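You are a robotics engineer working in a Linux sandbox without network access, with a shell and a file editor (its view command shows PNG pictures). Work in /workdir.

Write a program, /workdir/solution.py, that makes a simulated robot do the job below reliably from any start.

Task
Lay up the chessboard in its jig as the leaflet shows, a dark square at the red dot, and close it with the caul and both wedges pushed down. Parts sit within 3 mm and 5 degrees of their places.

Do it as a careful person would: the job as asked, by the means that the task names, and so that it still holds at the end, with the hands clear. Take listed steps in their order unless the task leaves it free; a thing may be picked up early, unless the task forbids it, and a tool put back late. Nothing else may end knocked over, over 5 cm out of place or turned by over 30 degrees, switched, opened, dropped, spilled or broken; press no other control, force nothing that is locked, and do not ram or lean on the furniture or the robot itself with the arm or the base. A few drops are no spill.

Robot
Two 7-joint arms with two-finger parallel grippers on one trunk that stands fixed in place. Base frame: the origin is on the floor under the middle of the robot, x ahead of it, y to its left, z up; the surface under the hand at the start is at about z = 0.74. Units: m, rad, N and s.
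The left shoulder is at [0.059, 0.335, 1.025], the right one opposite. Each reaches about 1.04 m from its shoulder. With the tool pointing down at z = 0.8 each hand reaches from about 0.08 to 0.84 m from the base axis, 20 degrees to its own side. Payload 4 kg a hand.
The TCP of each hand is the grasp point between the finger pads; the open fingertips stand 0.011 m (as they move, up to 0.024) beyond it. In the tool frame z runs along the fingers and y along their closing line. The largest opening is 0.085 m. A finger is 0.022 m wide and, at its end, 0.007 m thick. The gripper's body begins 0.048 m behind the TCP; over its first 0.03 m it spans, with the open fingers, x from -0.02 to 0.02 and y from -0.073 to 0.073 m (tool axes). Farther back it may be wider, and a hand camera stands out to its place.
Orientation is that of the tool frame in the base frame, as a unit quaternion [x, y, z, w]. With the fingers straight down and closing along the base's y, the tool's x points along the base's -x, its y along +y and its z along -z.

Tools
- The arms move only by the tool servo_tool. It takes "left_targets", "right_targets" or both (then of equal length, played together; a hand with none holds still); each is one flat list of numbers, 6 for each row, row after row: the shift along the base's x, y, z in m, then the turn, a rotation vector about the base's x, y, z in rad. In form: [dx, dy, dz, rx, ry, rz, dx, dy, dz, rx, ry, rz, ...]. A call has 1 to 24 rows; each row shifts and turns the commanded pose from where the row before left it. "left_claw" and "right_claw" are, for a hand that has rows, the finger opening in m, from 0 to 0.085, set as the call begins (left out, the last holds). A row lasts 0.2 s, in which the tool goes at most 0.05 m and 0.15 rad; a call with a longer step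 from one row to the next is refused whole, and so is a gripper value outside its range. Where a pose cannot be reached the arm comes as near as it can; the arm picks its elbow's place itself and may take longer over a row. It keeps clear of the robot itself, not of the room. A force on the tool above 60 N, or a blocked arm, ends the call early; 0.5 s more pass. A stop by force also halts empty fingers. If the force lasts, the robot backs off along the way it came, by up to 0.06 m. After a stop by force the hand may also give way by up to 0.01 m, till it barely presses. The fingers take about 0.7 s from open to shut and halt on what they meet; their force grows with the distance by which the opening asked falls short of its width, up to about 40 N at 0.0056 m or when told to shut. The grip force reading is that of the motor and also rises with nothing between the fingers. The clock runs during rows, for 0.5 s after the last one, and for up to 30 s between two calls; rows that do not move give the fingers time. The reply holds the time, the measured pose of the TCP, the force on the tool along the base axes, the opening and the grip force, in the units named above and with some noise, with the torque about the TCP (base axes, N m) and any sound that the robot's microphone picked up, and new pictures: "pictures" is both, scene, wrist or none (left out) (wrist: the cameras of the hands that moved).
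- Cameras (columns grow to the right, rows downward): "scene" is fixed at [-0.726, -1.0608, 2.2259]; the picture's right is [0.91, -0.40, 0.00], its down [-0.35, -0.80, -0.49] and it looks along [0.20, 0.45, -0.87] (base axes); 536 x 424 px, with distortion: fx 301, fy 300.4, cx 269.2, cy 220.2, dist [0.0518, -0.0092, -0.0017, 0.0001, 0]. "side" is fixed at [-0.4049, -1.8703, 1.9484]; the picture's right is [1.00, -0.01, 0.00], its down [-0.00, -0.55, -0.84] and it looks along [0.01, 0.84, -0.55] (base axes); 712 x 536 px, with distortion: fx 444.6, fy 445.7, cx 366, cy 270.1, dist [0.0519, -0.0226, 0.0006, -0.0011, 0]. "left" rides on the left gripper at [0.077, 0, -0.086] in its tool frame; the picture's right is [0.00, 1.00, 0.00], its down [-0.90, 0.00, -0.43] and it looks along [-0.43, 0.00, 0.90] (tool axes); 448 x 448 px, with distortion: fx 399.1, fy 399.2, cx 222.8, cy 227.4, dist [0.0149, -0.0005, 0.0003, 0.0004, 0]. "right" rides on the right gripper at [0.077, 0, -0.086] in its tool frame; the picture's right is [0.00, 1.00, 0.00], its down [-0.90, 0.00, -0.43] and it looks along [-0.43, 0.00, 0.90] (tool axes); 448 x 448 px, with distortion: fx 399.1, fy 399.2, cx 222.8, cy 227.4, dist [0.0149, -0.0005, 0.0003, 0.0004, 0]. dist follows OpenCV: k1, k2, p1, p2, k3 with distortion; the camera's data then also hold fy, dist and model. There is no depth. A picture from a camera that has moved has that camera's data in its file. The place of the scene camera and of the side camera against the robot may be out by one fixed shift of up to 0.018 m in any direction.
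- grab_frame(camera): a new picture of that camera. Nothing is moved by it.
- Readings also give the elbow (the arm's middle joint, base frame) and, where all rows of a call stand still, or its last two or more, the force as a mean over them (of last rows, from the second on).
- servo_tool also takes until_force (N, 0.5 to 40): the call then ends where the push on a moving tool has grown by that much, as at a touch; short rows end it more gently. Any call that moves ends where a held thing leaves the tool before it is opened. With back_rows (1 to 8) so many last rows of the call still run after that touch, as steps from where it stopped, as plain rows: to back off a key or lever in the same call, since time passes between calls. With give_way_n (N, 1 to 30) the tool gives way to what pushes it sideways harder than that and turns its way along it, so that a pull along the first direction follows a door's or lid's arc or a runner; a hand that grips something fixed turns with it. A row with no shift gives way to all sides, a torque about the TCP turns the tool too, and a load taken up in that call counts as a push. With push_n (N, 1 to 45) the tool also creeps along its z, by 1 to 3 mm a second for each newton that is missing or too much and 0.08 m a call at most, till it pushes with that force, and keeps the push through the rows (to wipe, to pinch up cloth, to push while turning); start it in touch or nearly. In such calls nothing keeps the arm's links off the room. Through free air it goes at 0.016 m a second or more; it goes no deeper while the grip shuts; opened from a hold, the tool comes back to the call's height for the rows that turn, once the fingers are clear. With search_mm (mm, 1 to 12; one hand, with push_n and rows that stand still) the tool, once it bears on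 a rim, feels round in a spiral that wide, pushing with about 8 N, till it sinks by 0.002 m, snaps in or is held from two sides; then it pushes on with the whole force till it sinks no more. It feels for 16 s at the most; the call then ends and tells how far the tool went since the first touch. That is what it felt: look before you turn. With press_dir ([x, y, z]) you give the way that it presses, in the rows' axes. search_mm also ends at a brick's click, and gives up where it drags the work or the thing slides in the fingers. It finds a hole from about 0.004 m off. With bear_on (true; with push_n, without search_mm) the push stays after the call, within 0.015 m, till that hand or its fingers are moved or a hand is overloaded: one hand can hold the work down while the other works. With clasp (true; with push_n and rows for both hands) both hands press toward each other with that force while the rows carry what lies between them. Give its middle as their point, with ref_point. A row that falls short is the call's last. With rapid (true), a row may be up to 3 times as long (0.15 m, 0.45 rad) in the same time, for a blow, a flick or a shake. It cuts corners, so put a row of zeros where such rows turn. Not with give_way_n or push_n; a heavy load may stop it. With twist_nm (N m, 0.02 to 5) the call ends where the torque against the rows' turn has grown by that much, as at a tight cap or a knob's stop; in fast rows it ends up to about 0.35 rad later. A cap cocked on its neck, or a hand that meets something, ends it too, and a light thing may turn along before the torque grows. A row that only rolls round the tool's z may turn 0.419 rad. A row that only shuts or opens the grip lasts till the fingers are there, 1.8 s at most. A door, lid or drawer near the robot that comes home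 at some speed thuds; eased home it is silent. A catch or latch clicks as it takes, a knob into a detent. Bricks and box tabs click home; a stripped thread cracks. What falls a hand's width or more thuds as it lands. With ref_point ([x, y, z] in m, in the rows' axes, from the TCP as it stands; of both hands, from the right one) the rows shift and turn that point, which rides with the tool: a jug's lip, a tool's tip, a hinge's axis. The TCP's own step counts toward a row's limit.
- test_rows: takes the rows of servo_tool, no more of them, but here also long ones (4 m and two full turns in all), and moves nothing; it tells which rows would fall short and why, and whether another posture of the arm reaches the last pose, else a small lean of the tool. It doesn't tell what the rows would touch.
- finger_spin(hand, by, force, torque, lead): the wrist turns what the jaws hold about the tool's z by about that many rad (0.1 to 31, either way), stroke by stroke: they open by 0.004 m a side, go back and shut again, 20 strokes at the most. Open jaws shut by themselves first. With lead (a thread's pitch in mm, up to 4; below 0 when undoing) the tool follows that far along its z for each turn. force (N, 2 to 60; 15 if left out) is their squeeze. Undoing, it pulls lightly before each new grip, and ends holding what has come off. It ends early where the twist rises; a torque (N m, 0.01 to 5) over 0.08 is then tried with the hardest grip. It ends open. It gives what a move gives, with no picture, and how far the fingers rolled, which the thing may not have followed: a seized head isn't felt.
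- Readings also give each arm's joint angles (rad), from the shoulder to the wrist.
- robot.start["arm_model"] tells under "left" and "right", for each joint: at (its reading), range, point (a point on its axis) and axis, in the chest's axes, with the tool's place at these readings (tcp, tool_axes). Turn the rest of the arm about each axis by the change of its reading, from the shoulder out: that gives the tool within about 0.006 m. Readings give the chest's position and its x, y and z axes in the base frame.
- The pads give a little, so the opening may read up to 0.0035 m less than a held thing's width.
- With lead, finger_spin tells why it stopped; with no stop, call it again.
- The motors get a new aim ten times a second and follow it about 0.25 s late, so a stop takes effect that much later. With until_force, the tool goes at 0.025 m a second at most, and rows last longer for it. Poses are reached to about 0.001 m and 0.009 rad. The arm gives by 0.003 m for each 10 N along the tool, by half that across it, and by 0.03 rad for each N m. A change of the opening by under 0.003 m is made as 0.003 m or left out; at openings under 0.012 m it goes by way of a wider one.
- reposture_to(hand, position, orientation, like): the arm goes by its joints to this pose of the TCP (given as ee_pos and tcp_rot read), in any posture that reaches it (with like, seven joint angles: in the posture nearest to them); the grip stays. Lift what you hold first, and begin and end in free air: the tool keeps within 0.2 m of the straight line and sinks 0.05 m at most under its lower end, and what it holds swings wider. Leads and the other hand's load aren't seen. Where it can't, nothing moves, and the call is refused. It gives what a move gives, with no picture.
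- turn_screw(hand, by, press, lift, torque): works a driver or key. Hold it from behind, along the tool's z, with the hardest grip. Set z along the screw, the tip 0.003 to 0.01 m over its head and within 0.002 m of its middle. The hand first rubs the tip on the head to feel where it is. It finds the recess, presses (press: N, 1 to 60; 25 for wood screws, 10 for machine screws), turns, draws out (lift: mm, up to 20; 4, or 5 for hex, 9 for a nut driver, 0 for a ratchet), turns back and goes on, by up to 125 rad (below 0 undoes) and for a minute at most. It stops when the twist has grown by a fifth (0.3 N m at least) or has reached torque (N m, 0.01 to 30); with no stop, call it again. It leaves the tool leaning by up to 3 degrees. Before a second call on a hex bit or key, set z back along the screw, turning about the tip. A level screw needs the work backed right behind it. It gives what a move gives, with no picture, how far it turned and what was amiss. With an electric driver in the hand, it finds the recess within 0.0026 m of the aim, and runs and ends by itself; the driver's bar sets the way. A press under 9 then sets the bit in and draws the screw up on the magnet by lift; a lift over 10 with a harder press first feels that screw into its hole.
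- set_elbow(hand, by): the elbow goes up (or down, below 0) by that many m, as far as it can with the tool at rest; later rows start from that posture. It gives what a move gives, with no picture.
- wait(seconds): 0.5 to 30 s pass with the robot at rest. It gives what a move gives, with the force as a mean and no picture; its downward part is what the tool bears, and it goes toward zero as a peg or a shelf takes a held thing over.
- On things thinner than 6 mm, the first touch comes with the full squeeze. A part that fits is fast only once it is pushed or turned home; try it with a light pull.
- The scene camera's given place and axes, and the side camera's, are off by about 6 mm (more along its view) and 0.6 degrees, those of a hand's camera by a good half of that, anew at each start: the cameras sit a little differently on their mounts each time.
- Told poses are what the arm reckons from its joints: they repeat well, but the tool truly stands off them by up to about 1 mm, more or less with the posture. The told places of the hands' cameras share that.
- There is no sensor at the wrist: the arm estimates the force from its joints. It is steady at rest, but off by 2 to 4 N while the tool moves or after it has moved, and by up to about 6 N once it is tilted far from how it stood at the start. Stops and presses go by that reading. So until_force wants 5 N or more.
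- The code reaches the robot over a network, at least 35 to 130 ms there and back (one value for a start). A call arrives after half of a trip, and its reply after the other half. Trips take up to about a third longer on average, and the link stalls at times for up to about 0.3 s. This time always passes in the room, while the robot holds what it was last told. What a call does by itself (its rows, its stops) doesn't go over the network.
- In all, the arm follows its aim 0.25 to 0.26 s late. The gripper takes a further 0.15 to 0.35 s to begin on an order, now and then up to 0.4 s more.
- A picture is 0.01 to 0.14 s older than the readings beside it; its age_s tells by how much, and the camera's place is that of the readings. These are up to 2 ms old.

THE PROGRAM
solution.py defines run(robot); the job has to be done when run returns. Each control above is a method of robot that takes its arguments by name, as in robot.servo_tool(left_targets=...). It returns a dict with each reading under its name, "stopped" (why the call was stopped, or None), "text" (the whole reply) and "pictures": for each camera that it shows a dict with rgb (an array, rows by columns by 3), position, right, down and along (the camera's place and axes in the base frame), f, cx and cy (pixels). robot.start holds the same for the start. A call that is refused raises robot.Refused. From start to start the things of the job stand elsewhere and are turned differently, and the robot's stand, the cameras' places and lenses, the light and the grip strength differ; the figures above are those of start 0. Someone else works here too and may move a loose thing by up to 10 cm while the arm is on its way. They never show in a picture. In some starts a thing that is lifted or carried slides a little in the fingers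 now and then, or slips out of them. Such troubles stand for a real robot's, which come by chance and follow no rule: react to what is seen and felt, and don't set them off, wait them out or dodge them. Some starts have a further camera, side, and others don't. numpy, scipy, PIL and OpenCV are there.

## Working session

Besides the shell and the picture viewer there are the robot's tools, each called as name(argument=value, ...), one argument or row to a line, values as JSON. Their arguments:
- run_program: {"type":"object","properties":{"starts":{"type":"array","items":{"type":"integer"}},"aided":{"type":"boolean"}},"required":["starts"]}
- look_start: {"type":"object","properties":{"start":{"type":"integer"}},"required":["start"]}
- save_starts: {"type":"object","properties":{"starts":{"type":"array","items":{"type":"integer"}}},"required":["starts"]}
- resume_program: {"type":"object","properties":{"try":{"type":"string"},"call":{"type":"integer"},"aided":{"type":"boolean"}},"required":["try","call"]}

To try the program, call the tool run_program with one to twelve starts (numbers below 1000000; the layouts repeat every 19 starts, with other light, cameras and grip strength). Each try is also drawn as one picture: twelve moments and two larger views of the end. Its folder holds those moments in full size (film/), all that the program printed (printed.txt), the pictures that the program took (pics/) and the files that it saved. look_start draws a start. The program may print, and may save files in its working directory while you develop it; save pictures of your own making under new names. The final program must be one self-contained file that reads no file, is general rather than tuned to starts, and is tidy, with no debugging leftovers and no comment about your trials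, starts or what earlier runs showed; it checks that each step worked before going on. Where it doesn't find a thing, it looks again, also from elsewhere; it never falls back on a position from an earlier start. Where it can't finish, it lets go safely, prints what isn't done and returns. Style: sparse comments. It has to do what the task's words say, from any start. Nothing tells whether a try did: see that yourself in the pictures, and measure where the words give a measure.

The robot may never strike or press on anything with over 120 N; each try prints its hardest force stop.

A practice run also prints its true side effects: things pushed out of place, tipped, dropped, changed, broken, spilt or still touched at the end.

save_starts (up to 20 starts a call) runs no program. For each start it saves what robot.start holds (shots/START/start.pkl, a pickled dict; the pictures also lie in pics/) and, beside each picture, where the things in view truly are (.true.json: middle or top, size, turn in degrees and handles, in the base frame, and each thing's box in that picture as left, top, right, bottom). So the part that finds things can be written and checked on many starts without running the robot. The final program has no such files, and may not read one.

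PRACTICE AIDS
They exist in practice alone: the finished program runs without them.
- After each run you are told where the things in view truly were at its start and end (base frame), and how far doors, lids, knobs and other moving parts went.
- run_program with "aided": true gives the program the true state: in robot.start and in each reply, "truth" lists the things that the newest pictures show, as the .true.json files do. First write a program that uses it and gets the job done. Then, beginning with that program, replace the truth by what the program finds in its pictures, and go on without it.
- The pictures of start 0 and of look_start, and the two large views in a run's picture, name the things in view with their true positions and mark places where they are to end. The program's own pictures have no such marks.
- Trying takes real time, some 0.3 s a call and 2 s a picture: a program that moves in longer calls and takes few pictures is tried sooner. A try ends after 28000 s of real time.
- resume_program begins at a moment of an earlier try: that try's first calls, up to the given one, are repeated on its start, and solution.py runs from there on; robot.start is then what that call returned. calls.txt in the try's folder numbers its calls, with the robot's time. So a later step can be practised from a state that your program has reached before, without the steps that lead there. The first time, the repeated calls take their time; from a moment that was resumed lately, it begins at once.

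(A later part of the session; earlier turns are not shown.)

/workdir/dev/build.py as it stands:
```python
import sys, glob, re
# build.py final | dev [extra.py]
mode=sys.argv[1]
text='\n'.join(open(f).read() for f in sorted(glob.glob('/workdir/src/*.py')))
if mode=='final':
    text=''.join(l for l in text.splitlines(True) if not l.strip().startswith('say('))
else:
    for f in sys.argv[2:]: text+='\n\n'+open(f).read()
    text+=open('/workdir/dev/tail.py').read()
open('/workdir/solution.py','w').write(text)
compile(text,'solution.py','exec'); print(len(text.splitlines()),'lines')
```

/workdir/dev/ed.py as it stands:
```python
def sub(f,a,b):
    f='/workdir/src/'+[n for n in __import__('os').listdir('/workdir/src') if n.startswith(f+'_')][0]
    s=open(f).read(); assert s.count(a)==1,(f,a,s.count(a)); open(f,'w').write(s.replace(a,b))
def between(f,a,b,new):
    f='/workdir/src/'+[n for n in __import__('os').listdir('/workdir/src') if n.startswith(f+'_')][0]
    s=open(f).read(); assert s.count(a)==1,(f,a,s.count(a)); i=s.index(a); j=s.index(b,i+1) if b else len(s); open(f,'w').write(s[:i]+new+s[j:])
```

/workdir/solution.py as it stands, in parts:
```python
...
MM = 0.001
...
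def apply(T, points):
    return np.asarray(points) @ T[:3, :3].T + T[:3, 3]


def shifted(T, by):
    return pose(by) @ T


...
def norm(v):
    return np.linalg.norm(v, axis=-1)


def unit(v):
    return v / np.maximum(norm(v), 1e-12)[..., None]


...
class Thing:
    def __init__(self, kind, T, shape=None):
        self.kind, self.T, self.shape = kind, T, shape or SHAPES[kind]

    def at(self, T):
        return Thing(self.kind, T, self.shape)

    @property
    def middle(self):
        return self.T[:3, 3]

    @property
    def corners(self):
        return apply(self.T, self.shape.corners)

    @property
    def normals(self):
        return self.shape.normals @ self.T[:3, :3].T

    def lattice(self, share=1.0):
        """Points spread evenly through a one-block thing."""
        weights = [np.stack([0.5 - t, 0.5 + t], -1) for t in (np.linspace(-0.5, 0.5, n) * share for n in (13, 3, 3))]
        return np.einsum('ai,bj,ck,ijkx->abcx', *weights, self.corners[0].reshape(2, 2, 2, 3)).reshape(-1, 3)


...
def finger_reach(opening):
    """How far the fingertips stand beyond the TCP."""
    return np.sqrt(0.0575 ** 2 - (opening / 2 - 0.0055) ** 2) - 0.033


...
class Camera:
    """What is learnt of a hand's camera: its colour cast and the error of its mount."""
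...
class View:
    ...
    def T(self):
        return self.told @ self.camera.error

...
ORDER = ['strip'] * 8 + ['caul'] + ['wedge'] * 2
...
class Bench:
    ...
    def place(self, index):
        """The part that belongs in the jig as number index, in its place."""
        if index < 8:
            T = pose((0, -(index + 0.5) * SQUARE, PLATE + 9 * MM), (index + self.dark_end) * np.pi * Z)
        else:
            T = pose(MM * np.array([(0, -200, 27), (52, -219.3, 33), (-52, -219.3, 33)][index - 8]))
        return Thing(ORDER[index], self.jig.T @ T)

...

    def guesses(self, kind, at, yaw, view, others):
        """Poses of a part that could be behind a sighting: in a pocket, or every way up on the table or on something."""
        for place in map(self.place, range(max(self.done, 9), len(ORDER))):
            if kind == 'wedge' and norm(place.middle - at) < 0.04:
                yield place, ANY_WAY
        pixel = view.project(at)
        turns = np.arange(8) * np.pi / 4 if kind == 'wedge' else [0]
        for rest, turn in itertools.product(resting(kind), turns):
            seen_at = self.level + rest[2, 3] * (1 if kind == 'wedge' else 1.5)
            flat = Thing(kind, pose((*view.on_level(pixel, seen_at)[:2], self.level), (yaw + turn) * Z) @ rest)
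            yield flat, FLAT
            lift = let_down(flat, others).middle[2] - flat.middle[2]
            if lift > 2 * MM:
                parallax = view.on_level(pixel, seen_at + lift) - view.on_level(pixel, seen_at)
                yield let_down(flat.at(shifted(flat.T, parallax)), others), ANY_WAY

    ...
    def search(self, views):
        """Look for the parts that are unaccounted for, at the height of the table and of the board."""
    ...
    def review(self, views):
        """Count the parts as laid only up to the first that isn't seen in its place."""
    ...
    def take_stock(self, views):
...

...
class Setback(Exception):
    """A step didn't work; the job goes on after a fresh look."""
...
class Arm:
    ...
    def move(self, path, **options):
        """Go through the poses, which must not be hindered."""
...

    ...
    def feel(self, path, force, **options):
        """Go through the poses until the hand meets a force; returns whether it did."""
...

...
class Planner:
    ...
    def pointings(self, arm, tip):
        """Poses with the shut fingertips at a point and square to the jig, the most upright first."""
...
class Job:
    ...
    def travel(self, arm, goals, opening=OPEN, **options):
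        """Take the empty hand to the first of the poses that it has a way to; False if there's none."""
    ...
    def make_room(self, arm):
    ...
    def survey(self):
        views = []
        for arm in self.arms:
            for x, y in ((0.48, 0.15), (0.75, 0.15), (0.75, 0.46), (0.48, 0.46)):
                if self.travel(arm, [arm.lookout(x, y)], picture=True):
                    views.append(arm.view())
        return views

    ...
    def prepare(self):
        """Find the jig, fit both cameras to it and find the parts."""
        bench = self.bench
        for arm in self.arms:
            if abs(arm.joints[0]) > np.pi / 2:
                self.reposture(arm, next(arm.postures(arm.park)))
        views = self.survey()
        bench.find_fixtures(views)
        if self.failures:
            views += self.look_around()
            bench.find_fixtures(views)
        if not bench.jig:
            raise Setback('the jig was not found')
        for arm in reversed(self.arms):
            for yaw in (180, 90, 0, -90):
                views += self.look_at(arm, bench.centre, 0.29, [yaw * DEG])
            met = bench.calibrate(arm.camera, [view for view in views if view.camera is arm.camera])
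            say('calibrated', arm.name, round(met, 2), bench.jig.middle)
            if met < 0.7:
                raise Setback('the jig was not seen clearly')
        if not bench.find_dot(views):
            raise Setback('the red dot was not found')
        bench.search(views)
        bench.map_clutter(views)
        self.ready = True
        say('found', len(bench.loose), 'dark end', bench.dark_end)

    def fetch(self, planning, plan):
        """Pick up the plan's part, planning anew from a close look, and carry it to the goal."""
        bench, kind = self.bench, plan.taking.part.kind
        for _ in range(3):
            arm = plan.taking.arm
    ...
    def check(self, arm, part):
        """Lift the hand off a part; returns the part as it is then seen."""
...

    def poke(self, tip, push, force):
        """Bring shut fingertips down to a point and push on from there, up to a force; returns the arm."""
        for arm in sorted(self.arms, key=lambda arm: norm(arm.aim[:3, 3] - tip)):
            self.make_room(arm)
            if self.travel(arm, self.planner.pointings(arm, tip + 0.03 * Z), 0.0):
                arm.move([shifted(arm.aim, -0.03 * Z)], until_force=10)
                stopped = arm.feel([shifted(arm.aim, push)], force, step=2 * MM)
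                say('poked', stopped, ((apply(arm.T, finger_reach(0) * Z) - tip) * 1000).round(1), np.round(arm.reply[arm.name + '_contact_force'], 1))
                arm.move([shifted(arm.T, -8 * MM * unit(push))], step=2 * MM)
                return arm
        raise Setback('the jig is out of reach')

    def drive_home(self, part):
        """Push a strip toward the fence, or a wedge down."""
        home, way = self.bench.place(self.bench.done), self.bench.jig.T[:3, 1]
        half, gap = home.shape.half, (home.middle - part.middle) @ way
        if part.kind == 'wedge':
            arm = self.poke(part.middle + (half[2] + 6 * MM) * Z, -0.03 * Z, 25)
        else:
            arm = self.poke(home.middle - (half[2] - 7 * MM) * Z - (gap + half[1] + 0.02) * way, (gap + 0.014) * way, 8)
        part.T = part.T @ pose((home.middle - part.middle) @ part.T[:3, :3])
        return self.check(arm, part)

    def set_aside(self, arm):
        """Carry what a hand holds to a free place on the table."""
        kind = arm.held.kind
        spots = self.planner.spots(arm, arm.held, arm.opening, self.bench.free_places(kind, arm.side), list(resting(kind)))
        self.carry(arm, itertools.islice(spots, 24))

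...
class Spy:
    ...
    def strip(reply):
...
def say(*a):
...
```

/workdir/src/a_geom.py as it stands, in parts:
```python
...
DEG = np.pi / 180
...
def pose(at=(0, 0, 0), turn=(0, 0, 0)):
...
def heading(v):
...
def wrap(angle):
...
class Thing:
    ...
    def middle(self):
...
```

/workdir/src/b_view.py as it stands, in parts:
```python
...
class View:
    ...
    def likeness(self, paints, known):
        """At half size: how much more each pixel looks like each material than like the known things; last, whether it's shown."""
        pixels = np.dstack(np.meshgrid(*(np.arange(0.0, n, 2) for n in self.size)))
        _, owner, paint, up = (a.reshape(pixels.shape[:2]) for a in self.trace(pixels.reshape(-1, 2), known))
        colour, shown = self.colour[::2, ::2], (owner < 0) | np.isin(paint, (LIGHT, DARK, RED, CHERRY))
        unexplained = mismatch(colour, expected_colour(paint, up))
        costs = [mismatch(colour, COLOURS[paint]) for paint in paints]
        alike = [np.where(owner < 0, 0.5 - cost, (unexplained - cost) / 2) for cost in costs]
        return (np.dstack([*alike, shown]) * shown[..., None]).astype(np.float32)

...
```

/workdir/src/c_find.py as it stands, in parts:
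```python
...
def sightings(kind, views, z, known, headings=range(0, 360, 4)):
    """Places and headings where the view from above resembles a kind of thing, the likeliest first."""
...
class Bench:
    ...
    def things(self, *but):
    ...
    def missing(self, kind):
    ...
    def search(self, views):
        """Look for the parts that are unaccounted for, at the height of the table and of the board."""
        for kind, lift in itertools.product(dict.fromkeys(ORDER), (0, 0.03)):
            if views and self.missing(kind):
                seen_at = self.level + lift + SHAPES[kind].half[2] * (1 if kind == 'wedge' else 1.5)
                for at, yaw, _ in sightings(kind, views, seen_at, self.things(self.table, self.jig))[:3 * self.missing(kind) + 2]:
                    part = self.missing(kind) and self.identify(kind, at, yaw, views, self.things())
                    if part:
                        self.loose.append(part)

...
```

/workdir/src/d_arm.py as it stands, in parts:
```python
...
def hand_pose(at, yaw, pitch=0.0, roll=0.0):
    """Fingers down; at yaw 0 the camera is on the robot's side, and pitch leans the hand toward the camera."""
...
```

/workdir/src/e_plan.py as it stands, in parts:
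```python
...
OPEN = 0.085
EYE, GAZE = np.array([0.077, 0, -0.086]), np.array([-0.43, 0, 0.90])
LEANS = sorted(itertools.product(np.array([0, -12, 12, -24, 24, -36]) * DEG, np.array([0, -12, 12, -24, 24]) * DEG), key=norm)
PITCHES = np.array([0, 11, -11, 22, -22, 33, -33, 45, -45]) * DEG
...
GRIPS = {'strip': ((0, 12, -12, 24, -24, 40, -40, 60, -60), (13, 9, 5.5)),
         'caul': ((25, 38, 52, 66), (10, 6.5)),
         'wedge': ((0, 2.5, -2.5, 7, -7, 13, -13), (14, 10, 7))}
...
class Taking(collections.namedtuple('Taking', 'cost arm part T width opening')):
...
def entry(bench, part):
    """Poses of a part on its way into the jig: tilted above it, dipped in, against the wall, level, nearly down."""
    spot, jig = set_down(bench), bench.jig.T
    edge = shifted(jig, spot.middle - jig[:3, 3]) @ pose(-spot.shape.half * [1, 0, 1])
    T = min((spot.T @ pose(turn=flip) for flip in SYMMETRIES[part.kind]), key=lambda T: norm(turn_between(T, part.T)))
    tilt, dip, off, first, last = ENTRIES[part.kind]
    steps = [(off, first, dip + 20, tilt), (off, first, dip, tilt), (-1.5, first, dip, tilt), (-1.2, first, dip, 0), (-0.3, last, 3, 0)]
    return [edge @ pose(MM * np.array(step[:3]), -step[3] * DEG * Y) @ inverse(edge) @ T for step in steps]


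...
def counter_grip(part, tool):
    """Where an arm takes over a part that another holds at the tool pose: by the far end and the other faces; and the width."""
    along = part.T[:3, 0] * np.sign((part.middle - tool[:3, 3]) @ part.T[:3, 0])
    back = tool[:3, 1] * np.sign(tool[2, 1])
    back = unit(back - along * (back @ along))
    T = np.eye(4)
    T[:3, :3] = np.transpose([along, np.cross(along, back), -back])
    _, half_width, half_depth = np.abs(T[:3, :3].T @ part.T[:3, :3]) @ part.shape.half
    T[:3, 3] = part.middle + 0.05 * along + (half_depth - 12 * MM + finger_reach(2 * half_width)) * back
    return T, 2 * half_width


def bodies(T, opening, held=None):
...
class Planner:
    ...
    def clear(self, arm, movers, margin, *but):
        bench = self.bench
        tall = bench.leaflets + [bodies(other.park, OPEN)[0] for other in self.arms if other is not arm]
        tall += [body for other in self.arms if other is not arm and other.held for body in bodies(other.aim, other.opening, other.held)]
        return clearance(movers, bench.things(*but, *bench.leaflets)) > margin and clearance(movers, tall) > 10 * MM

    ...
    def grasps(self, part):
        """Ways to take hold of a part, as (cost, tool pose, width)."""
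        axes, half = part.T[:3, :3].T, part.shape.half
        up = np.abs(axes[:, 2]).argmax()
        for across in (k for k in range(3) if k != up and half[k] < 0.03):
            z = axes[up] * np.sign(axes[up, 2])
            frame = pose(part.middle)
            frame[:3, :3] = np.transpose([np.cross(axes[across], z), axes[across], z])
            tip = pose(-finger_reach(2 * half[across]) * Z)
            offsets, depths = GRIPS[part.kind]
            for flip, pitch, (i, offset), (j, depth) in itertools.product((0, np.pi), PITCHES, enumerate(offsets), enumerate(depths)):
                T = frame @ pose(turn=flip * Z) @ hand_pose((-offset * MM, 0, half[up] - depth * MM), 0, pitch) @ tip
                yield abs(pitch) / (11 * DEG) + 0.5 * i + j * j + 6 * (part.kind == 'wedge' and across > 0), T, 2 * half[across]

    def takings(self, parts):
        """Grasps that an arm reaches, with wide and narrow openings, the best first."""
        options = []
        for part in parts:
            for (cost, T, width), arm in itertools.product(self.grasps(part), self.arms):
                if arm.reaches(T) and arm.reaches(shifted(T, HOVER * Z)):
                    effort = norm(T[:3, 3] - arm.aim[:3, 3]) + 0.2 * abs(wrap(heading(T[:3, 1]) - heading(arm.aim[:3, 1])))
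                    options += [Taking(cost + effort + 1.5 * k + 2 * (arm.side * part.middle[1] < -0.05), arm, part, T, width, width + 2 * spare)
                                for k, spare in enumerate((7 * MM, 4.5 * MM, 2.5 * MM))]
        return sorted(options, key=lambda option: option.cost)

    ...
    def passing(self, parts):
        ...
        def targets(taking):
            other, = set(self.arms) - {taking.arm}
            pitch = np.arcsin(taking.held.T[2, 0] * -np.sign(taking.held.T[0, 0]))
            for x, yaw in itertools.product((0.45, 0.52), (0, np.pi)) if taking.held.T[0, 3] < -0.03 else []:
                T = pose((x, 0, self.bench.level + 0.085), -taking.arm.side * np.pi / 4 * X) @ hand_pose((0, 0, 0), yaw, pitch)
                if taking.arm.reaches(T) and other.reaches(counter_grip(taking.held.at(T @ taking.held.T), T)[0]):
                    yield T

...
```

```bash
cd /workdir; cat > /tmp/e.py <<'EOF'
exec(open('/workdir/dev/ed.py').read())
between('f',"    def poke(self, tip, push, force):","    def set_aside",'''    def poke(self, tip, push, force):
        """Bring shut fingertips down to a point and push on up to a force; returns the arm and whether it met that force."""
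        for arm in sorted(self.arms, key=lambda arm: norm(arm.aim[:3, 3] - tip)):
            self.make_room(arm)
            if self.travel(arm, self.planner.pointings(arm, tip + 0.03 * Z), 0.0):
                arm.move([shifted(arm.aim, -0.03 * Z)], until_force=10)
                met = arm.feel([shifted(arm.aim, push)], force, step=2 * MM)
                say('poked', met, ((apply(arm.T, finger_reach(0) * Z) - tip) * 1000).round(1), np.round(arm.reply[arm.name + '_contact_force'], 1))
                arm.move([shifted(arm.T, -8 * MM * unit(push))], step=2 * MM)
                return arm, met
        raise Setback('the jig is out of reach')

    def drive_home(self, part):
        """Push a strip toward the fence, or a wedge down; returns the part as it is then seen."""
        home, way = self.bench.place(self.bench.done), self.bench.jig.T[:3, 1]
        half, gap = home.shape.half, (home.middle - part.middle) @ way
        if part.kind == 'wedge':
            arm, met = self.poke(part.middle + (half[2] + 6 * MM) * Z, -0.03 * Z, 25)
            if not met:
                raise Setback('the wedge was not felt')
        else:
            behind = home.middle - (half[2] - 7 * MM) * Z - (gap + half[1] + 0.02) * way
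            arm, _ = self.poke(behind, (gap + 0.014) * way, 8)
        part.T = home.T
        return self.check(arm, part)

''')
sub('f',"""            bench.search(views)
            looks = looks[3:] * any(map(bench.missing, ORDER))
        for look in looks:
            bench.take_stock(look())
            if not any(map(bench.missing, ORDER)):
                break
""","""            bench.search(views)
            if bench.complete:
                return bench.review(views)
            looks = [self.look_around]
        for look in looks:
            bench.take_stock(look())
            if bench.complete:
                break
""")
sub('c',"""    def guesses(self""","""    @property
    def complete(self):
        return not any(map(self.missing, ORDER))

    def guesses(self""")
sub('f',"""        for arm in self.arms:
            if abs(arm.joints[0]) > np.pi / 2:
""","""        for arm in self.arms:
            arm.camera = Camera()
            if abs(arm.joints[0]) > np.pi / 2:
""")
EOF
python /tmp/e.py; python dev/build.py final; python -m pyflakes solution.py 2>&1 | head; awk 'length>125 {print FILENAME":"FNR": "length}' solution.py | wc -l; python - <<'EOF'
import re,ast
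s=open('/workdir/solution.py').read(); t=ast.parse(s)
names=[n.name for n in ast.walk(t) if isinstance(n,(ast.FunctionDef,ast.ClassDef))]+[x.id for n in t.body if isinstance(n,ast.Assign) for tg in n.targets for x in ast.walk(tg) if isinstance(x,ast.Name)]
print([n for n in set(names) if len(re.findall(r'\b'+n+r'\b',s))<2])
for i,l in enumerate(s.splitlines(),1):
    if len(l)>125: print(i,len(l),l.strip()[:60])
EOF
```

```text
1552 lines
python3.13: No module named pyflakes
10
[]
315 131 """At half size: how much more each pixel looks like each ma
631 130 for at, yaw, _ in sightings(kind, views, seen_at, self.thing
940 126 LEANS = sorted(itertools.product(np.array([0, -12, 12, -24, 
980 136 steps = [(off, first, dip + 20, tilt), (off, first, dip, til
991 128 """Where an arm takes over a part that another holds at the 
1014 137 tall += [body for other in self.arms if other is not arm and
1069 134 for flip, pitch, (i, offset), (j, depth) in itertools.produc
1071 128 yield abs(pitch) / (11 * DEG) + 0.5 * i + j * j + 6 * (part.
1080 145 options += [Taking(cost + effort + 1.5 * k + 2 * (arm.side *
1143 127 T = pose((x, 0, self.bench.level + 0.085), -taking.arm.side 
```

```bash
cd /workdir; cat > /tmp/e.py <<'EOF'
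exec(open('/workdir/dev/ed.py').read())
sub('b','''"""At half size: how much more each pixel looks like each material than like the known things; last, whether it's shown."""''',
'''"""How much more each pixel looks like each material than like the known things, and whether it counts; half size."""''')
sub('b','''"""How much more each pixel looks like each material than like the known things, and whether it counts; half size."""''',
'''"""At half size, how much more each pixel is like each material than like the known things, and a mask."""''')
sub('c',"""                for at, yaw, _ in sightings(kind, views, seen_at, self.things(self.table, self.jig))[:3 * self.missing(kind) + 2]:
""","""                likely = sightings(kind, views, seen_at, self.things(self.table, self.jig))
                for at, yaw, _ in likely[:3 * self.missing(kind) + 2]:
""")
sub('e',"LEANS = sorted(itertools.product(np.array([0, -12, 12, -24, 24, -36]) * DEG, np.array([0, -12, 12, -24, 24]) * DEG), key=norm)",
"LEANS = DEG * np.array(sorted(itertools.product((0, -12, 12, -24, 24, -36), (0, -12, 12, -24, 24)), key=norm))")
sub('e',"""    steps = [(off, first, dip + 20, tilt), (off, first, dip, tilt), (-1.5, first, dip, tilt), (-1.2, first, dip, 0), (-0.3, last, 3, 0)]
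""","""    steps = [(off, first, dip + 20, tilt), (off, first, dip, tilt), (-1.5, first, dip, tilt),
             (-1.2, first, dip, 0), (-0.3, last, 3, 0)]
""")
sub('e','''"""Where an arm takes over a part that another holds at the tool pose: by the far end and the other faces; and the width."""''',
'''"""The pose and width with which a second hand grips a held part: by its far end and its other two faces."""''')
sub('e',"""        tall = bench.leaflets + [bodies(other.park, OPEN)[0] for other in self.arms if other is not arm]
        tall += [body for other in self.arms if other is not arm and other.held for body in bodies(other.aim, other.opening, other.held)]
""","""        other, = set(self.arms) - {arm}
        tall = bench.leaflets + (bodies(other.aim, other.opening, other.held) if other.held else bodies(other.park, OPEN))
""")
sub('e',"""            offsets, depths = GRIPS[part.kind]
            for flip, pitch, (i, offset), (j, depth) in itertools.product((0, np.pi), PITCHES, enumerate(offsets), enumerate(depths)):
                T = frame @ pose(turn=flip * Z) @ hand_pose((-offset * MM, 0, half[up] - depth * MM), 0, pitch) @ tip
                yield abs(pitch) / (11 * DEG) + 0.5 * i + j * j + 6 * (part.kind == 'wedge' and across > 0), T, 2 * half[across]
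""","""            on_taper = part.kind == 'wedge' and across > 0
            offsets, depths = map(enumerate, GRIPS[part.kind])
            for flip, pitch, (i, offset), (j, depth) in itertools.product((0, np.pi), PITCHES, offsets, depths):
                T = frame @ pose(turn=flip * Z) @ hand_pose((-offset * MM, 0, half[up] - depth * MM), 0, pitch) @ tip
                yield abs(pitch) / (11 * DEG) + 0.5 * i + j * j + 6 * on_taper, T, 2 * half[across]
""")
sub('e',"""                    effort = norm(T[:3, 3] - arm.aim[:3, 3]) + 0.2 * abs(wrap(heading(T[:3, 1]) - heading(arm.aim[:3, 1])))
                    options += [Taking(cost + effort + 1.5 * k + 2 * (arm.side * part.middle[1] < -0.05), arm, part, T, width, width + 2 * spare)
""","""                    turn = abs(wrap(heading(T[:3, 1]) - heading(arm.aim[:3, 1])))
                    cost += norm(T[:3, 3] - arm.aim[:3, 3]) + 0.2 * turn + 2 * (arm.side * part.middle[1] < -0.05)
                    options += [Taking(cost + 1.5 * k, arm, part, T, width, width + 2 * spare)
""")
sub('e',"""                T = pose((x, 0, self.bench.level + 0.085), -taking.arm.side * np.pi / 4 * X) @ hand_pose((0, 0, 0), yaw, pitch)
""","""                rolled = pose((x, 0, self.bench.level + 0.085), -taking.arm.side * np.pi / 4 * X)
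                T = rolled @ hand_pose((0, 0, 0), yaw, pitch)
""")
sub('f','''"""Bring shut fingertips down to a point and push on up to a force; returns the arm and whether it met that force."""''',
'''"""Bring shut fingertips down to a point and push on; returns the arm and whether it met the force."""''')
EOF
python /tmp/e.py; python dev/build.py dev; (python dev/mc.py 0 1 6 9 18 > /tmp/a.txt 2>&1; cat /tmp/a.txt)
```

```text
1624 lines
0 [] 3s
1 ['stage w[ 0.84 -0.47]21'] 5s
6 ['stage s[ 0.88 -0.38]-21'] 4s
9 ['NONE s[ 0.87 -0.46]111'] 4s
18 ['stage s[0.78 0.26]1'] 5s
```

run_program(
  starts=[104,123,142,209,229,306,421,517,633,748,862,977],
  aided=true,
)

```text
start 104: the program ran to its end; ended at 942 s after 387 calls; force stops 0; side effects: none; picture: runs/021_start104/film.png
truly, at the start (base frame, m): checkered strip middle [0.632, 0.095, 0.749], turned -86.0 degrees; checkered strip middle [0.631, 0.152, 0.749], turned 96.0 degrees; checkered strip middle [0.608, 0.221, 0.749], turned 80.0 degrees; checkered strip middle [0.647, 0.314, 0.749], turned -88.0 degrees; checkered strip middle [0.7, -0.281, 0.749], turned 91.0 degrees; checkered strip middle [0.617, -0.332, 0.749], turned 94.0 degrees; checkered strip middle [0.45, -0.436, 0.749], turned 63.0 degrees; checkered strip middle [0.874, -0.46, 0.749], turned 21.0 degrees; red caul middle [0.72, 0.39, 0.755], turned 82.0 degrees; cherry wedge middle [0.545, -0.598, 0.761], turned 1.0 degrees; cherry wedge middle [0.663, -0.541, 0.761], turned 79.0 degrees
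truly, at the end (base frame, m): checkered strip middle [0.655, -0.118, 0.761], turned -90.0 degrees; checkered strip middle [0.654, -0.07, 0.761], turned -90.0 degrees; checkered strip middle [0.654, -0.022, 0.761], turned -90.0 degrees; checkered strip middle [0.654, -0.094, 0.761], turned 90.0 degrees; checkered strip middle [0.654, 0.002, 0.761], turned 90.0 degrees; checkered strip middle [0.655, 0.026, 0.761], turned -90.0 degrees; checkered strip middle [0.655, -0.046, 0.761], turned 90.0 degrees; checkered strip middle [0.655, -0.142, 0.761], turned 90.0 degrees; red caul middle [0.654, -0.162, 0.767], turned 90.0 degrees; cherry wedge middle [0.706, -0.182, 0.773], turned -90.0 degrees; cherry wedge middle [0.604, -0.182, 0.773], turned -90.0 degrees; pointed oak bar middle [0.595, 0.499, 0.749], turned 1.0 degrees; pointed oak bar middle [0.595, 0.546, 0.749], turned 5.0 degrees; pointed oak bar middle [0.595, 0.593, 0.749], turned -2.0 degrees; pointed oak bar middle [0.595, 0.64, 0.749], turned 5.0 degrees; pointed oak bar middle [0.71, 0.499, 0.749], turned 3.0 degrees
[216] DRAG strip [ 0.8737 -0.4605  0.749 ] [-0.1124 -0.0421  0.    ] right [-0. 22.  0.]
[312] SETBACK stopped in row 9 (right hand): the held thing left the tool; the commanded p
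[321] STAGING wedge [ 0.6638 -0.4557  0.7466] 1 False [ 0.57   -0.2966  0.8063]
[339] STAGING wedge [ 0.5687 -0.3034  0.7458] 0 False [ 0.4971 -0.27    0.8248]
cpu 120 s, calls 388

start 123: the program ran to its end; ended at 810 s after 345 calls; force stops 0; side effects: none; picture: runs/021_start123/film.png
truly, at the start (base frame, m): checkered strip middle [0.632, 0.095, 0.749], turned -86.0 degrees; checkered strip middle [0.631, 0.152, 0.749], turned 96.0 degrees; checkered strip middle [0.608, 0.221, 0.749], turned 80.0 degrees; checkered strip middle [0.647, 0.315, 0.749], turned -88.0 degrees; checkered strip middle [0.7, -0.28, 0.749], turned 91.0 degrees; checkered strip middle [0.617, -0.332, 0.749], turned 94.0 degrees; checkered strip middle [0.45, -0.436, 0.749], turned 63.0 degrees; checkered strip middle [0.874, -0.459, 0.749], turned 21.0 degrees; red caul middle [0.72, 0.39, 0.755], turned 82.0 degrees; cherry wedge middle [0.545, -0.598, 0.761], turned 1.0 degrees; cherry wedge middle [0.663, -0.54, 0.761], turned 79.0 degrees; pointed oak bar middle [0.595, 0.499, 0.749], turned 1.0 degrees
truly, at the end (base frame, m): checkered strip middle [0.655, -0.118, 0.761], turned -90.0 degrees; checkered strip middle [0.654, -0.07, 0.761], turned -90.0 degrees; checkered strip middle [0.654, -0.022, 0.761], turned -90.0 degrees; checkered strip middle [0.655, -0.094, 0.761], turned 90.0 degrees; checkered strip middle [0.655, 0.002, 0.761], turned 90.0 degrees; checkered strip middle [0.655, 0.026, 0.761], turned -90.0 degrees; checkered strip middle [0.655, -0.046, 0.761], turned 90.0 degrees; checkered strip middle [0.655, -0.142, 0.761], turned 90.0 degrees; red caul middle [0.654, -0.162, 0.767], turned 90.0 degrees; cherry wedge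 middle [0.707, -0.181, 0.773], turned -90.0 degrees; cherry wedge middle [0.603, -0.181, 0.773], turned -90.0 degrees; pointed oak bar middle [0.595, 0.499, 0.749], turned 1.0 degrees; pointed oak bar middle [0.595, 0.546, 0.749], turned 5.0 degrees; pointed oak bar middle [0.595, 0.593, 0.749], turned -2.0 degrees; pointed oak bar middle [0.595, 0.64, 0.749], turned 5.0 degrees; pointed oak bar middle [0.71, 0.499, 0.749], turned 3.0 degrees
[216] DRAG strip [ 0.8738 -0.4597  0.749 ] [-0.1123 -0.0423  0.    ] right [-0. 22.  0.]
[227] SETBACK stopped in row 11 (right hand): the held thing left the tool; the commanded 
cpu 90 s, calls 346

start 142: the program ran to its end; ended at 1176 s after 478 calls; force stops 0; side effects: none; picture: runs/021_start142/film.png
truly, at the start (base frame, m): checkered strip middle [0.632, 0.095, 0.749], turned -86.0 degrees; checkered strip middle [0.631, 0.152, 0.749], turned 96.0 degrees; checkered strip middle [0.608, 0.221, 0.749], turned 80.0 degrees; checkered strip middle [0.647, 0.314, 0.749], turned -88.0 degrees; checkered strip middle [0.7, -0.281, 0.749], turned 91.0 degrees; checkered strip middle [0.617, -0.332, 0.749], turned 94.0 degrees; checkered strip middle [0.45, -0.436, 0.749], turned 63.0 degrees; checkered strip middle [0.874, -0.46, 0.749], turned 21.0 degrees; red caul middle [0.72, 0.39, 0.755], turned 82.0 degrees; cherry wedge middle [0.545, -0.598, 0.761], turned 1.0 degrees; cherry wedge middle [0.663, -0.541, 0.761], turned 79.0 degrees; pointed oak bar middle [0.595, 0.499, 0.749], turned 1.0 degrees
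truly, at the end (base frame, m): checkered strip middle [0.655, -0.118, 0.761], turned -90.0 degrees; checkered strip middle [0.655, -0.07, 0.761], turned -90.0 degrees; checkered strip middle [0.655, -0.022, 0.761], turned -90.0 degrees; checkered strip middle [0.655, -0.094, 0.761], turned 90.0 degrees; checkered strip middle [0.655, 0.002, 0.761], turned 90.0 degrees; checkered strip middle [0.655, 0.026, 0.761], turned -90.0 degrees; checkered strip middle [0.655, -0.046, 0.761], turned 90.0 degrees; checkered strip middle [0.656, -0.142, 0.761], turned 90.0 degrees; red caul middle [0.654, -0.162, 0.767], turned 90.0 degrees; cherry wedge middle [0.706, -0.182, 0.773], turned -90.0 degrees; cherry wedge middle [0.603, -0.181, 0.773], turned -90.0 degrees; pointed oak bar middle [0.595, 0.499, 0.749], turned 1.0 degrees; pointed oak bar middle [0.595, 0.546, 0.749], turned 5.0 degrees; pointed oak bar middle [0.595, 0.593, 0.749], turned -2.0 degrees; pointed oak bar middle [0.595, 0.64, 0.749], turned 5.0 degrees; pointed oak bar middle [0.71, 0.499, 0.749], turned 3.0 degrees
[109] SETBACK stopped in row 8 (right hand): the held thing left the tool; the commanded p
[177] SETBACK stopped in row 2 (left hand): the held thing left the tool; the commanded po
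[199] SETBACK stopped in row 2 (right hand): the held thing left the tool; the commanded p
[266] DRAG strip [ 0.8743 -0.4601  0.749 ] [-0.1123 -0.0422  0.    ] right [-0. 22.  0.]
[306] SETBACK stopped in row 7 (left hand): the held thing left the tool; the commanded po
[325] SETBACK stopped in row 14 (left hand): the held thing left the tool; the commanded p
[334] STAGING caul [0.6663 0.2308 0.748 ] 0 False [0.45  0.    0.825]
[384] SETBACK stopped in row 6 (right hand): the held thing left the tool; the commanded p
[409] SETBACK stopped in row 7 (right hand): the held thing left the tool; the commanded p
cpu 125 s, calls 479

start 209: the program ran to its end; ended at 965 s after 410 calls; force stops 0; side effects: none; picture: runs/021_start209/film.png
truly, at the start (base frame, m): checkered strip middle [0.503, 0.142, 0.749], turned -80.0 degrees; checkered strip middle [0.535, 0.218, 0.749], turned -85.0 degrees; checkered strip middle [0.606, 0.27, 0.749], turned 90.0 degrees; checkered strip middle [0.594, 0.348, 0.749], turned 77.0 degrees; checkered strip middle [0.539, -0.201, 0.749], turned 87.0 degrees; checkered strip middle [0.69, -0.255, 0.749], turned 95.0 degrees; checkered strip middle [0.601, -0.316, 0.749], turned -95.0 degrees; checkered strip middle [0.682, -0.387, 0.749], turned -102.0 degrees; red caul middle [0.648, 0.428, 0.755], turned -89.0 degrees; cherry wedge middle [0.461, -0.381, 0.761], turned 56.0 degrees; cherry wedge middle [0.581, -0.467, 0.761], turned -117.0 degrees; leaflet middle [0.874, 0.053, 0.873], turned -78.0 degrees
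truly, at the end (base frame, m): checkered strip middle [0.605, -0.068, 0.761], turned -90.0 degrees; checkered strip middle [0.605, 0.004, 0.761], turned 90.0 degrees; checkered strip middle [0.605, -0.02, 0.761], turned -90.0 degrees; checkered strip middle [0.604, 0.028, 0.761], turned -90.0 degrees; checkered strip middle [0.605, -0.092, 0.761], turned 90.0 degrees; checkered strip middle [0.605, 0.052, 0.761], turned 90.0 degrees; checkered strip middle [0.606, 0.076, 0.761], turned -90.0 degrees; checkered strip middle [0.605, -0.044, 0.761], turned 90.0 degrees; red caul middle [0.605, -0.112, 0.767], turned 90.0 degrees; cherry wedge middle [0.657, -0.131, 0.773], turned -90.0 degrees; cherry wedge middle [0.553, -0.131, 0.773], turned -90.0 degrees; pointed oak bar middle [0.545, 0.549, 0.749], turned 1.0 degrees; pointed oak bar middle [0.545, 0.596, 0.749], turned 5.0 degrees; pointed oak bar middle [0.545, 0.643, 0.749], turned -2.0 degrees; pointed oak bar middle [0.66, 0.549, 0.749], turned 3.0 degrees; pointed oak bar middle [0.66, 0.596, 0.749], turned -5.0 degrees
[85] SETBACK stopped in row 5 (left hand): the held thing left the tool; the commanded pos
[129] SETBACK stopped in row 1 (left hand): the held thing left the tool; the commanded po
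[206] SETBACK stopped in row 4 (right hand): the held thing left the tool; the commanded p
[353] SETBACK stopped in row 13 (right hand): the held thing left the tool; the commanded 
[361] STAGING wedge [ 0.5124 -0.2156  0.755 ] 0 False [ 0.51   -0.2818  0.8182]
cpu 102 s, calls 411

start 229: the program ran to its end; ended at 742 s after 326 calls; force stops 0; side effects: none; picture: runs/021_start229/film.png
truly, at the start (base frame, m): checkered strip middle [0.572, 0.094, 0.749], turned 78.0 degrees; checkered strip middle [0.786, 0.149, 0.749], turned -84.0 degrees; checkered strip middle [0.588, 0.257, 0.749], turned 69.0 degrees; checkered strip middle [0.718, 0.405, 0.749], turned 96.0 degrees; checkered strip middle [0.651, -0.29, 0.749], turned 92.0 degrees; checkered strip middle [0.435, -0.179, 0.749], turned -173.0 degrees; checkered strip middle [0.619, -0.376, 0.749], turned -95.0 degrees; checkered strip middle [0.54, -0.447, 0.749], turned -95.0 degrees; red caul middle [0.426, 0.217, 0.755], turned 168.0 degrees; cherry wedge middle [0.521, -0.534, 0.761], turned -60.0 degrees; cherry wedge middle [0.844, -0.467, 0.761], turned -69.0 degrees; leaflet middle [0.875, -0.152, 0.873], turned -93.0 degrees
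truly, at the end (base frame, m): checkered strip middle [0.604, -0.142, 0.761], turned 90.0 degrees; checkered strip middle [0.604, -0.118, 0.761], turned -90.0 degrees; checkered strip middle [0.604, -0.094, 0.761], turned 90.0 degrees; checkered strip middle [0.604, -0.07, 0.761], turned -90.0 degrees; checkered strip middle [0.606, 0.002, 0.761], turned 90.0 degrees; checkered strip middle [0.605, -0.046, 0.761], turned 90.0 degrees; checkered strip middle [0.605, -0.022, 0.761], turned -90.0 degrees; checkered strip middle [0.606, 0.026, 0.761], turned -90.0 degrees; red caul middle [0.604, -0.162, 0.767], turned 90.0 degrees; cherry wedge middle [0.657, -0.181, 0.773], turned -90.0 degrees; cherry wedge middle [0.553, -0.181, 0.773], turned -90.0 degrees; pointed oak bar middle [0.545, 0.499, 0.749], turned 1.0 degrees; pointed oak bar middle [0.545, 0.546, 0.749], turned 5.0 degrees; pointed oak bar middle [0.545, 0.593, 0.749], turned -2.0 degrees; pointed oak bar middle [0.66, 0.499, 0.749], turned 3.0 degrees; pointed oak bar middle [0.545, 0.64, 0.749], turned 5.0 degrees
[278] STAGING wedge [ 0.8445 -0.4651  0.761 ] 0 True [ 0.5009 -0.3     0.8305]
cpu 81 s, calls 327

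start 306: the program ran to its end; ended at 866 s after 368 calls; force stops 0; side effects: none; picture: runs/021_start306/film.png
truly, at the start (base frame, m): checkered strip middle [0.618, 0.167, 0.749], turned -92.0 degrees; checkered strip middle [0.635, 0.214, 0.749], turned -90.0 degrees; checkered strip middle [0.652, 0.265, 0.749], turned 90.0 degrees; checkered strip middle [0.665, 0.351, 0.749], turned -62.0 degrees; checkered strip middle [0.603, -0.228, 0.749], turned 88.0 degrees; checkered strip middle [0.403, -0.08, 0.749], turned -11.0 degrees; checkered strip middle [0.457, -0.484, 0.749], turned 95.0 degrees; checkered strip middle [0.515, -0.42, 0.749], turned 90.0 degrees; red caul middle [0.46, 0.412, 0.755], turned 109.0 degrees; cherry wedge middle [0.432, -0.217, 0.761], turned 165.0 degrees; cherry wedge middle [0.678, -0.316, 0.761], turned -52.0 degrees; pointed oak bar middle [0.545, 0.549, 0.749], turned 1.0 degrees
truly, at the end (base frame, m): checkered strip middle [0.605, 0.004, 0.761], turned 90.0 degrees; checkered strip middle [0.605, -0.092, 0.761], turned -90.0 degrees; checkered strip middle [0.605, 0.028, 0.761], turned -90.0 degrees; checkered strip middle [0.605, -0.044, 0.761], turned 90.0 degrees; checkered strip middle [0.605, 0.052, 0.761], turned 90.0 degrees; checkered strip middle [0.606, -0.068, 0.761], turned -90.0 degrees; checkered strip middle [0.605, -0.02, 0.761], turned -90.0 degrees; checkered strip middle [0.605, 0.076, 0.761], turned -90.0 degrees; red caul middle [0.604, -0.112, 0.767], turned -90.0 degrees; cherry wedge middle [0.554, -0.131, 0.773], turned -90.0 degrees; cherry wedge middle [0.658, -0.131, 0.773], turned -90.0 degrees; pointed oak bar middle [0.545, 0.549, 0.749], turned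 1.0 degrees; pointed oak bar middle [0.545, 0.596, 0.749], turned 5.0 degrees; pointed oak bar middle [0.545, 0.643, 0.749], turned -2.0 degrees; pointed oak bar middle [0.66, 0.549, 0.749], turned 3.0 degrees; pointed oak bar middle [0.66, 0.596, 0.749], turned -5.0 degrees
[140] SETBACK stopped in row 6 (left hand): the held thing left the tool; the commanded po
[232] STAGING strip [0.6392 0.1757 0.752 ] 0 False [0.45  0.    0.825]
cpu 88 s, calls 369

start 421: the program ran to its end; ended at 756 s after 332 calls; force stops 0; side effects: none; picture: runs/021_start421/film.png
truly, at the start (base frame, m): checkered strip middle [0.644, 0.151, 0.749], turned -96.0 degrees; checkered strip middle [0.632, 0.211, 0.749], turned -84.0 degrees; checkered strip middle [0.623, 0.269, 0.749], turned 85.0 degrees; checkered strip middle [0.538, 0.347, 0.749], turned -93.0 degrees; checkered strip middle [0.572, -0.222, 0.749], turned 94.0 degrees; checkered strip middle [0.445, 0.015, 0.749], turned 179.0 degrees; checkered strip middle [0.608, -0.321, 0.749], turned -101.0 degrees; checkered strip middle [0.63, -0.435, 0.749], turned -78.0 degrees; red caul middle [0.572, 0.423, 0.755], turned -111.0 degrees; cherry wedge middle [0.487, -0.428, 0.761], turned -101.0 degrees; cherry wedge middle [0.753, -0.542, 0.761], turned -24.0 degrees; leaflet middle [0.877, -0.029, 0.873], turned -90.0 degrees
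truly, at the end (base frame, m): checkered strip middle [0.605, 0.052, 0.761], turned 90.0 degrees; checkered strip middle [0.606, 0.004, 0.761], turned 90.0 degrees; checkered strip middle [0.605, 0.028, 0.761], turned -90.0 degrees; checkered strip middle [0.605, -0.092, 0.761], turned 90.0 degrees; checkered strip middle [0.605, -0.044, 0.761], turned 90.0 degrees; checkered strip middle [0.605, 0.076, 0.761], turned -90.0 degrees; checkered strip middle [0.604, -0.068, 0.761], turned -90.0 degrees; checkered strip middle [0.606, -0.02, 0.761], turned -90.0 degrees; red caul middle [0.605, -0.112, 0.767], turned -90.0 degrees; cherry wedge middle [0.657, -0.13, 0.773], turned -90.0 degrees; cherry wedge middle [0.553, -0.131, 0.773], turned -90.0 degrees; pointed oak bar middle [0.545, 0.549, 0.749], turned 1.0 degrees; pointed oak bar middle [0.545, 0.596, 0.749], turned 5.0 degrees; pointed oak bar middle [0.545, 0.643, 0.749], turned -2.0 degrees; pointed oak bar middle [0.66, 0.549, 0.749], turned 3.0 degrees; pointed oak bar middle [0.66, 0.596, 0.749], turned -5.0 degrees
[80] SETBACK the strip has moved
cpu 87 s, calls 333

start 517: the program ran to its end; ended at 840 s after 365 calls; force stops 0; side effects: none; picture: runs/021_start517/film.png
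truly, at the start (base frame, m): checkered strip middle [0.496, -0.085, 0.749], turned -164.0 degrees; checkered strip middle [0.649, 0.12, 0.749], turned -71.0 degrees; checkered strip middle [0.576, 0.196, 0.749], turned 93.0 degrees; checkered strip middle [0.754, 0.416, 0.749], turned 79.0 degrees; checkered strip middle [0.64, -0.276, 0.749], turned -91.0 degrees; checkered strip middle [0.64, -0.335, 0.749], turned 90.0 degrees; checkered strip middle [0.659, -0.383, 0.749], turned -91.0 degrees; checkered strip middle [0.802, -0.524, 0.749], turned -148.0 degrees; red caul middle [0.492, 0.296, 0.755], turned 96.0 degrees; cherry wedge middle [0.512, -0.392, 0.761], turned 115.0 degrees; cherry wedge middle [0.628, -0.477, 0.761], turned 139.0 degrees
truly, at the end (base frame, m): checkered strip middle [0.655, -0.07, 0.761], turned -90.0 degrees; checkered strip middle [0.655, 0.002, 0.761], turned 90.0 degrees; checkered strip middle [0.655, -0.118, 0.761], turned -90.0 degrees; checkered strip middle [0.655, -0.094, 0.761], turned 90.0 degrees; checkered strip middle [0.656, -0.046, 0.761], turned 90.0 degrees; checkered strip middle [0.655, 0.026, 0.761], turned -90.0 degrees; checkered strip middle [0.655, -0.022, 0.761], turned -90.0 degrees; checkered strip middle [0.655, -0.142, 0.761], turned 90.0 degrees; red caul middle [0.654, -0.162, 0.767], turned -90.0 degrees; cherry wedge middle [0.706, -0.181, 0.773], turned -90.0 degrees; cherry wedge middle [0.603, -0.181, 0.773], turned -89.0 degrees; pointed oak bar middle [0.595, 0.499, 0.749], turned 1.0 degrees; pointed oak bar middle [0.595, 0.546, 0.749], turned 5.0 degrees; pointed oak bar middle [0.595, 0.593, 0.749], turned -2.0 degrees; pointed oak bar middle [0.595, 0.64, 0.749], turned 5.0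 degrees; pointed oak bar middle [0.71, 0.499, 0.749], turned 3.0 degrees
[104] SETBACK the strip has moved
[222] STAGING strip [ 0.8019 -0.5243  0.749 ] 0 True [ 0.531  -0.27    0.8074]
[320] SETBACK the wedge is not in its place
cpu 90 s, calls 366

start 633: the program ran to its end; ended at 857 s after 362 calls; force stops 0; side effects: none; picture: runs/021_start633/film.png
truly, at the start (base frame, m): checkered strip middle [0.694, 0.158, 0.749], turned -85.0 degrees; checkered strip middle [0.605, 0.217, 0.749], turned -88.0 degrees; checkered strip middle [0.642, 0.273, 0.749], turned 85.0 degrees; checkered strip middle [0.776, 0.351, 0.749], turned -96.0 degrees; checkered strip middle [0.487, -0.218, 0.749], turned -169.0 degrees; checkered strip middle [0.764, -0.262, 0.749], turned -79.0 degrees; checkered strip middle [0.598, -0.329, 0.749], turned -13.0 degrees; checkered strip middle [0.879, -0.384, 0.749], turned -111.0 degrees; red caul middle [0.732, 0.444, 0.755], turned 73.0 degrees; cherry wedge middle [0.39, -0.441, 0.761], turned 117.0 degrees; cherry wedge middle [0.678, -0.352, 0.761], turned -164.0 degrees; pointed oak bar middle [0.595, 0.549, 0.749], turned 1.0 degrees
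truly, at the end (base frame, m): checkered strip middle [0.656, 0.076, 0.761], turned -90.0 degrees; checkered strip middle [0.656, 0.052, 0.761], turned 90.0 degrees; checkered strip middle [0.655, -0.02, 0.761], turned -90.0 degrees; checkered strip middle [0.656, -0.068, 0.761], turned -90.0 degrees; checkered strip middle [0.655, 0.004, 0.761], turned 90.0 degrees; checkered strip middle [0.656, -0.044, 0.761], turned 90.0 degrees; checkered strip middle [0.656, 0.028, 0.761], turned -90.0 degrees; checkered strip middle [0.655, -0.092, 0.761], turned 90.0 degrees; red caul middle [0.654, -0.112, 0.767], turned 90.0 degrees; cherry wedge middle [0.707, -0.131, 0.773], turned -90.0 degrees; cherry wedge middle [0.603, -0.131, 0.773], turned -90.0 degrees; pointed oak bar middle [0.595, 0.549, 0.749], turned 1.0 degrees; pointed oak bar middle [0.595, 0.596, 0.749], turned 5.0 degrees; pointed oak bar middle [0.595, 0.643, 0.749], turned -2.0 degrees; pointed oak bar middle [0.71, 0.549, 0.749], turned 3.0 degrees; pointed oak bar middle [0.595, 0.69, 0.749], turned 5.0 degrees
[224] STAGING strip [ 0.8798 -0.3823  0.749 ] 0 True [ 0.549  -0.24    0.8074]
cpu 81 s, calls 363

start 748: the program ran to its end; ended at 877 s after 380 calls; force stops 0; side effects: none; picture: runs/021_start748/film.png
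truly, at the start (base frame, m): checkered strip middle [0.668, 0.105, 0.749], turned 91.0 degrees; checkered strip middle [0.63, 0.153, 0.749], turned -93.0 degrees; checkered strip middle [0.685, 0.236, 0.749], turned 92.0 degrees; checkered strip middle [0.75, 0.415, 0.749], turned -94.0 degrees; checkered strip middle [0.512, -0.291, 0.749], turned 82.0 degrees; checkered strip middle [0.76, -0.378, 0.749], turned -94.0 degrees; checkered strip middle [0.571, -0.595, 0.749], turned -81.0 degrees; checkered strip middle [0.66, -0.492, 0.749], turned -79.0 degrees; red caul middle [0.377, 0.244, 0.755], turned -95.0 degrees; cherry wedge middle [0.512, -0.393, 0.761], turned -75.0 degrees; cherry wedge middle [0.678, -0.315, 0.761], turned 97.0 degrees
truly, at the end (base frame, m): checkered strip middle [0.605, -0.094, 0.761], turned 90.0 degrees; checkered strip middle [0.605, -0.07, 0.761], turned -90.0 degrees; checkered strip middle [0.604, -0.046, 0.761], turned 90.0 degrees; checkered strip middle [0.605, -0.022, 0.761], turned -90.0 degrees; checkered strip middle [0.605, 0.002, 0.761], turned 90.0 degrees; checkered strip middle [0.605, -0.142, 0.761], turned 90.0 degrees; checkered strip middle [0.605, -0.118, 0.761], turned -90.0 degrees; checkered strip middle [0.605, 0.026, 0.761], turned -90.0 degrees; red caul middle [0.604, -0.162, 0.767], turned 90.0 degrees; cherry wedge middle [0.656, -0.182, 0.773], turned -90.0 degrees; cherry wedge middle [0.552, -0.181, 0.773], turned -90.0 degrees; pointed oak bar middle [0.545, 0.499, 0.749], turned 1.0 degrees; pointed oak bar middle [0.545, 0.546, 0.749], turned 5.0 degrees; pointed oak bar middle [0.545, 0.593, 0.749], turned -2.0 degrees; pointed oak bar middle [0.66, 0.499, 0.749], turned 3.0 degrees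; pointed oak bar middle [0.545, 0.64, 0.749], turned 5.0 degrees
[25] SETBACK the strip has moved
[98] SETBACK stopped in row 2 (left hand): the held thing left the tool; the commanded pos
[231] SETBACK stopped in row 1 (right hand): the held thing left the tool; the commanded p
cpu 95 s, calls 381

start 862: the program ran to its end; ended at 753 s after 329 calls; force stops 0; side effects: none; picture: runs/021_start862/film.png
truly, at the start (base frame, m): checkered strip middle [0.668, 0.105, 0.749], turned 91.0 degrees; checkered strip middle [0.63, 0.153, 0.749], turned -93.0 degrees; checkered strip middle [0.685, 0.236, 0.749], turned 92.0 degrees; checkered strip middle [0.75, 0.415, 0.749], turned -94.0 degrees; checkered strip middle [0.512, -0.291, 0.749], turned 82.0 degrees; checkered strip middle [0.76, -0.378, 0.749], turned -94.0 degrees; checkered strip middle [0.571, -0.595, 0.749], turned -81.0 degrees; checkered strip middle [0.66, -0.492, 0.749], turned -79.0 degrees; red caul middle [0.377, 0.244, 0.755], turned -95.0 degrees; cherry wedge middle [0.512, -0.393, 0.761], turned -75.0 degrees; cherry wedge middle [0.678, -0.315, 0.761], turned 97.0 degrees
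truly, at the end (base frame, m): checkered strip middle [0.606, -0.142, 0.761], turned 90.0 degrees; checkered strip middle [0.605, -0.046, 0.761], turned 90.0 degrees; checkered strip middle [0.605, -0.118, 0.761], turned -90.0 degrees; checkered strip middle [0.605, -0.022, 0.761], turned -90.0 degrees; checkered strip middle [0.605, 0.026, 0.761], turned -90.0 degrees; checkered strip middle [0.605, 0.002, 0.761], turned 90.0 degrees; checkered strip middle [0.605, -0.07, 0.761], turned -90.0 degrees; checkered strip middle [0.605, -0.094, 0.761], turned 90.0 degrees; red caul middle [0.604, -0.162, 0.767], turned -90.0 degrees; cherry wedge middle [0.657, -0.181, 0.773], turned -90.0 degrees; cherry wedge middle [0.552, -0.181, 0.773], turned -90.0 degrees; pointed oak bar middle [0.545, 0.499, 0.749], turned 1.0 degrees; pointed oak bar middle [0.545, 0.546, 0.749], turned 5.0 degrees; pointed oak bar middle [0.545, 0.593, 0.749], turned -2.0 degrees; pointed oak bar middle [0.66, 0.499, 0.749], turned 3.0 degrees; pointed oak bar middle [0.545, 0.64, 0.749], turned 5.0 degrees
cpu 82 s, calls 330

start 977: the program ran to its end; ended at 751 s after 329 calls; force stops 0; side effects: none; picture: runs/021_start977/film.png
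truly, at the start (base frame, m): checkered strip middle [0.566, 0.156, 0.749], turned 80.0 degrees; checkered strip middle [0.602, 0.213, 0.749], turned -90.0 degrees; checkered strip middle [0.677, 0.258, 0.749], turned 92.0 degrees; checkered strip middle [0.598, 0.339, 0.749], turned -96.0 degrees; checkered strip middle [0.643, -0.205, 0.749], turned -74.0 degrees; checkered strip middle [0.709, -0.275, 0.749], turned -91.0 degrees; checkered strip middle [0.474, -0.325, 0.749], turned -116.0 degrees; checkered strip middle [0.676, -0.524, 0.749], turned -83.0 degrees; red caul middle [0.697, 0.454, 0.755], turned 53.0 degrees; cherry wedge middle [0.463, -0.414, 0.761], turned -94.0 degrees; cherry wedge middle [0.668, -0.376, 0.761], turned -147.0 degrees; leaflet middle [0.865, -0.005, 0.873], turned -92.0 degrees
truly, at the end (base frame, m): checkered strip middle [0.605, 0.076, 0.761], turned -90.0 degrees; checkered strip middle [0.605, 0.028, 0.761], turned -90.0 degrees; checkered strip middle [0.604, 0.052, 0.761], turned 90.0 degrees; checkered strip middle [0.605, 0.004, 0.761], turned 90.0 degrees; checkered strip middle [0.605, -0.092, 0.761], turned 90.0 degrees; checkered strip middle [0.605, -0.044, 0.761], turned 90.0 degrees; checkered strip middle [0.605, -0.068, 0.761], turned -90.0 degrees; checkered strip middle [0.605, -0.02, 0.761], turned -90.0 degrees; red caul middle [0.604, -0.112, 0.767], turned -90.0 degrees; cherry wedge middle [0.657, -0.131, 0.773], turned -90.0 degrees; cherry wedge middle [0.552, -0.131, 0.773], turned -90.0 degrees; pointed oak bar middle [0.545, 0.596, 0.749], turned 5.0 degrees; pointed oak bar middle [0.545, 0.643, 0.749], turned -2.0 degrees; pointed oak bar middle [0.66, 0.549, 0.749], turned 3.0 degrees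; pointed oak bar middle [0.545, 0.69, 0.749], turned 5.0 degrees
[27] SETBACK the strip has moved
cpu 76 s, calls 330
```

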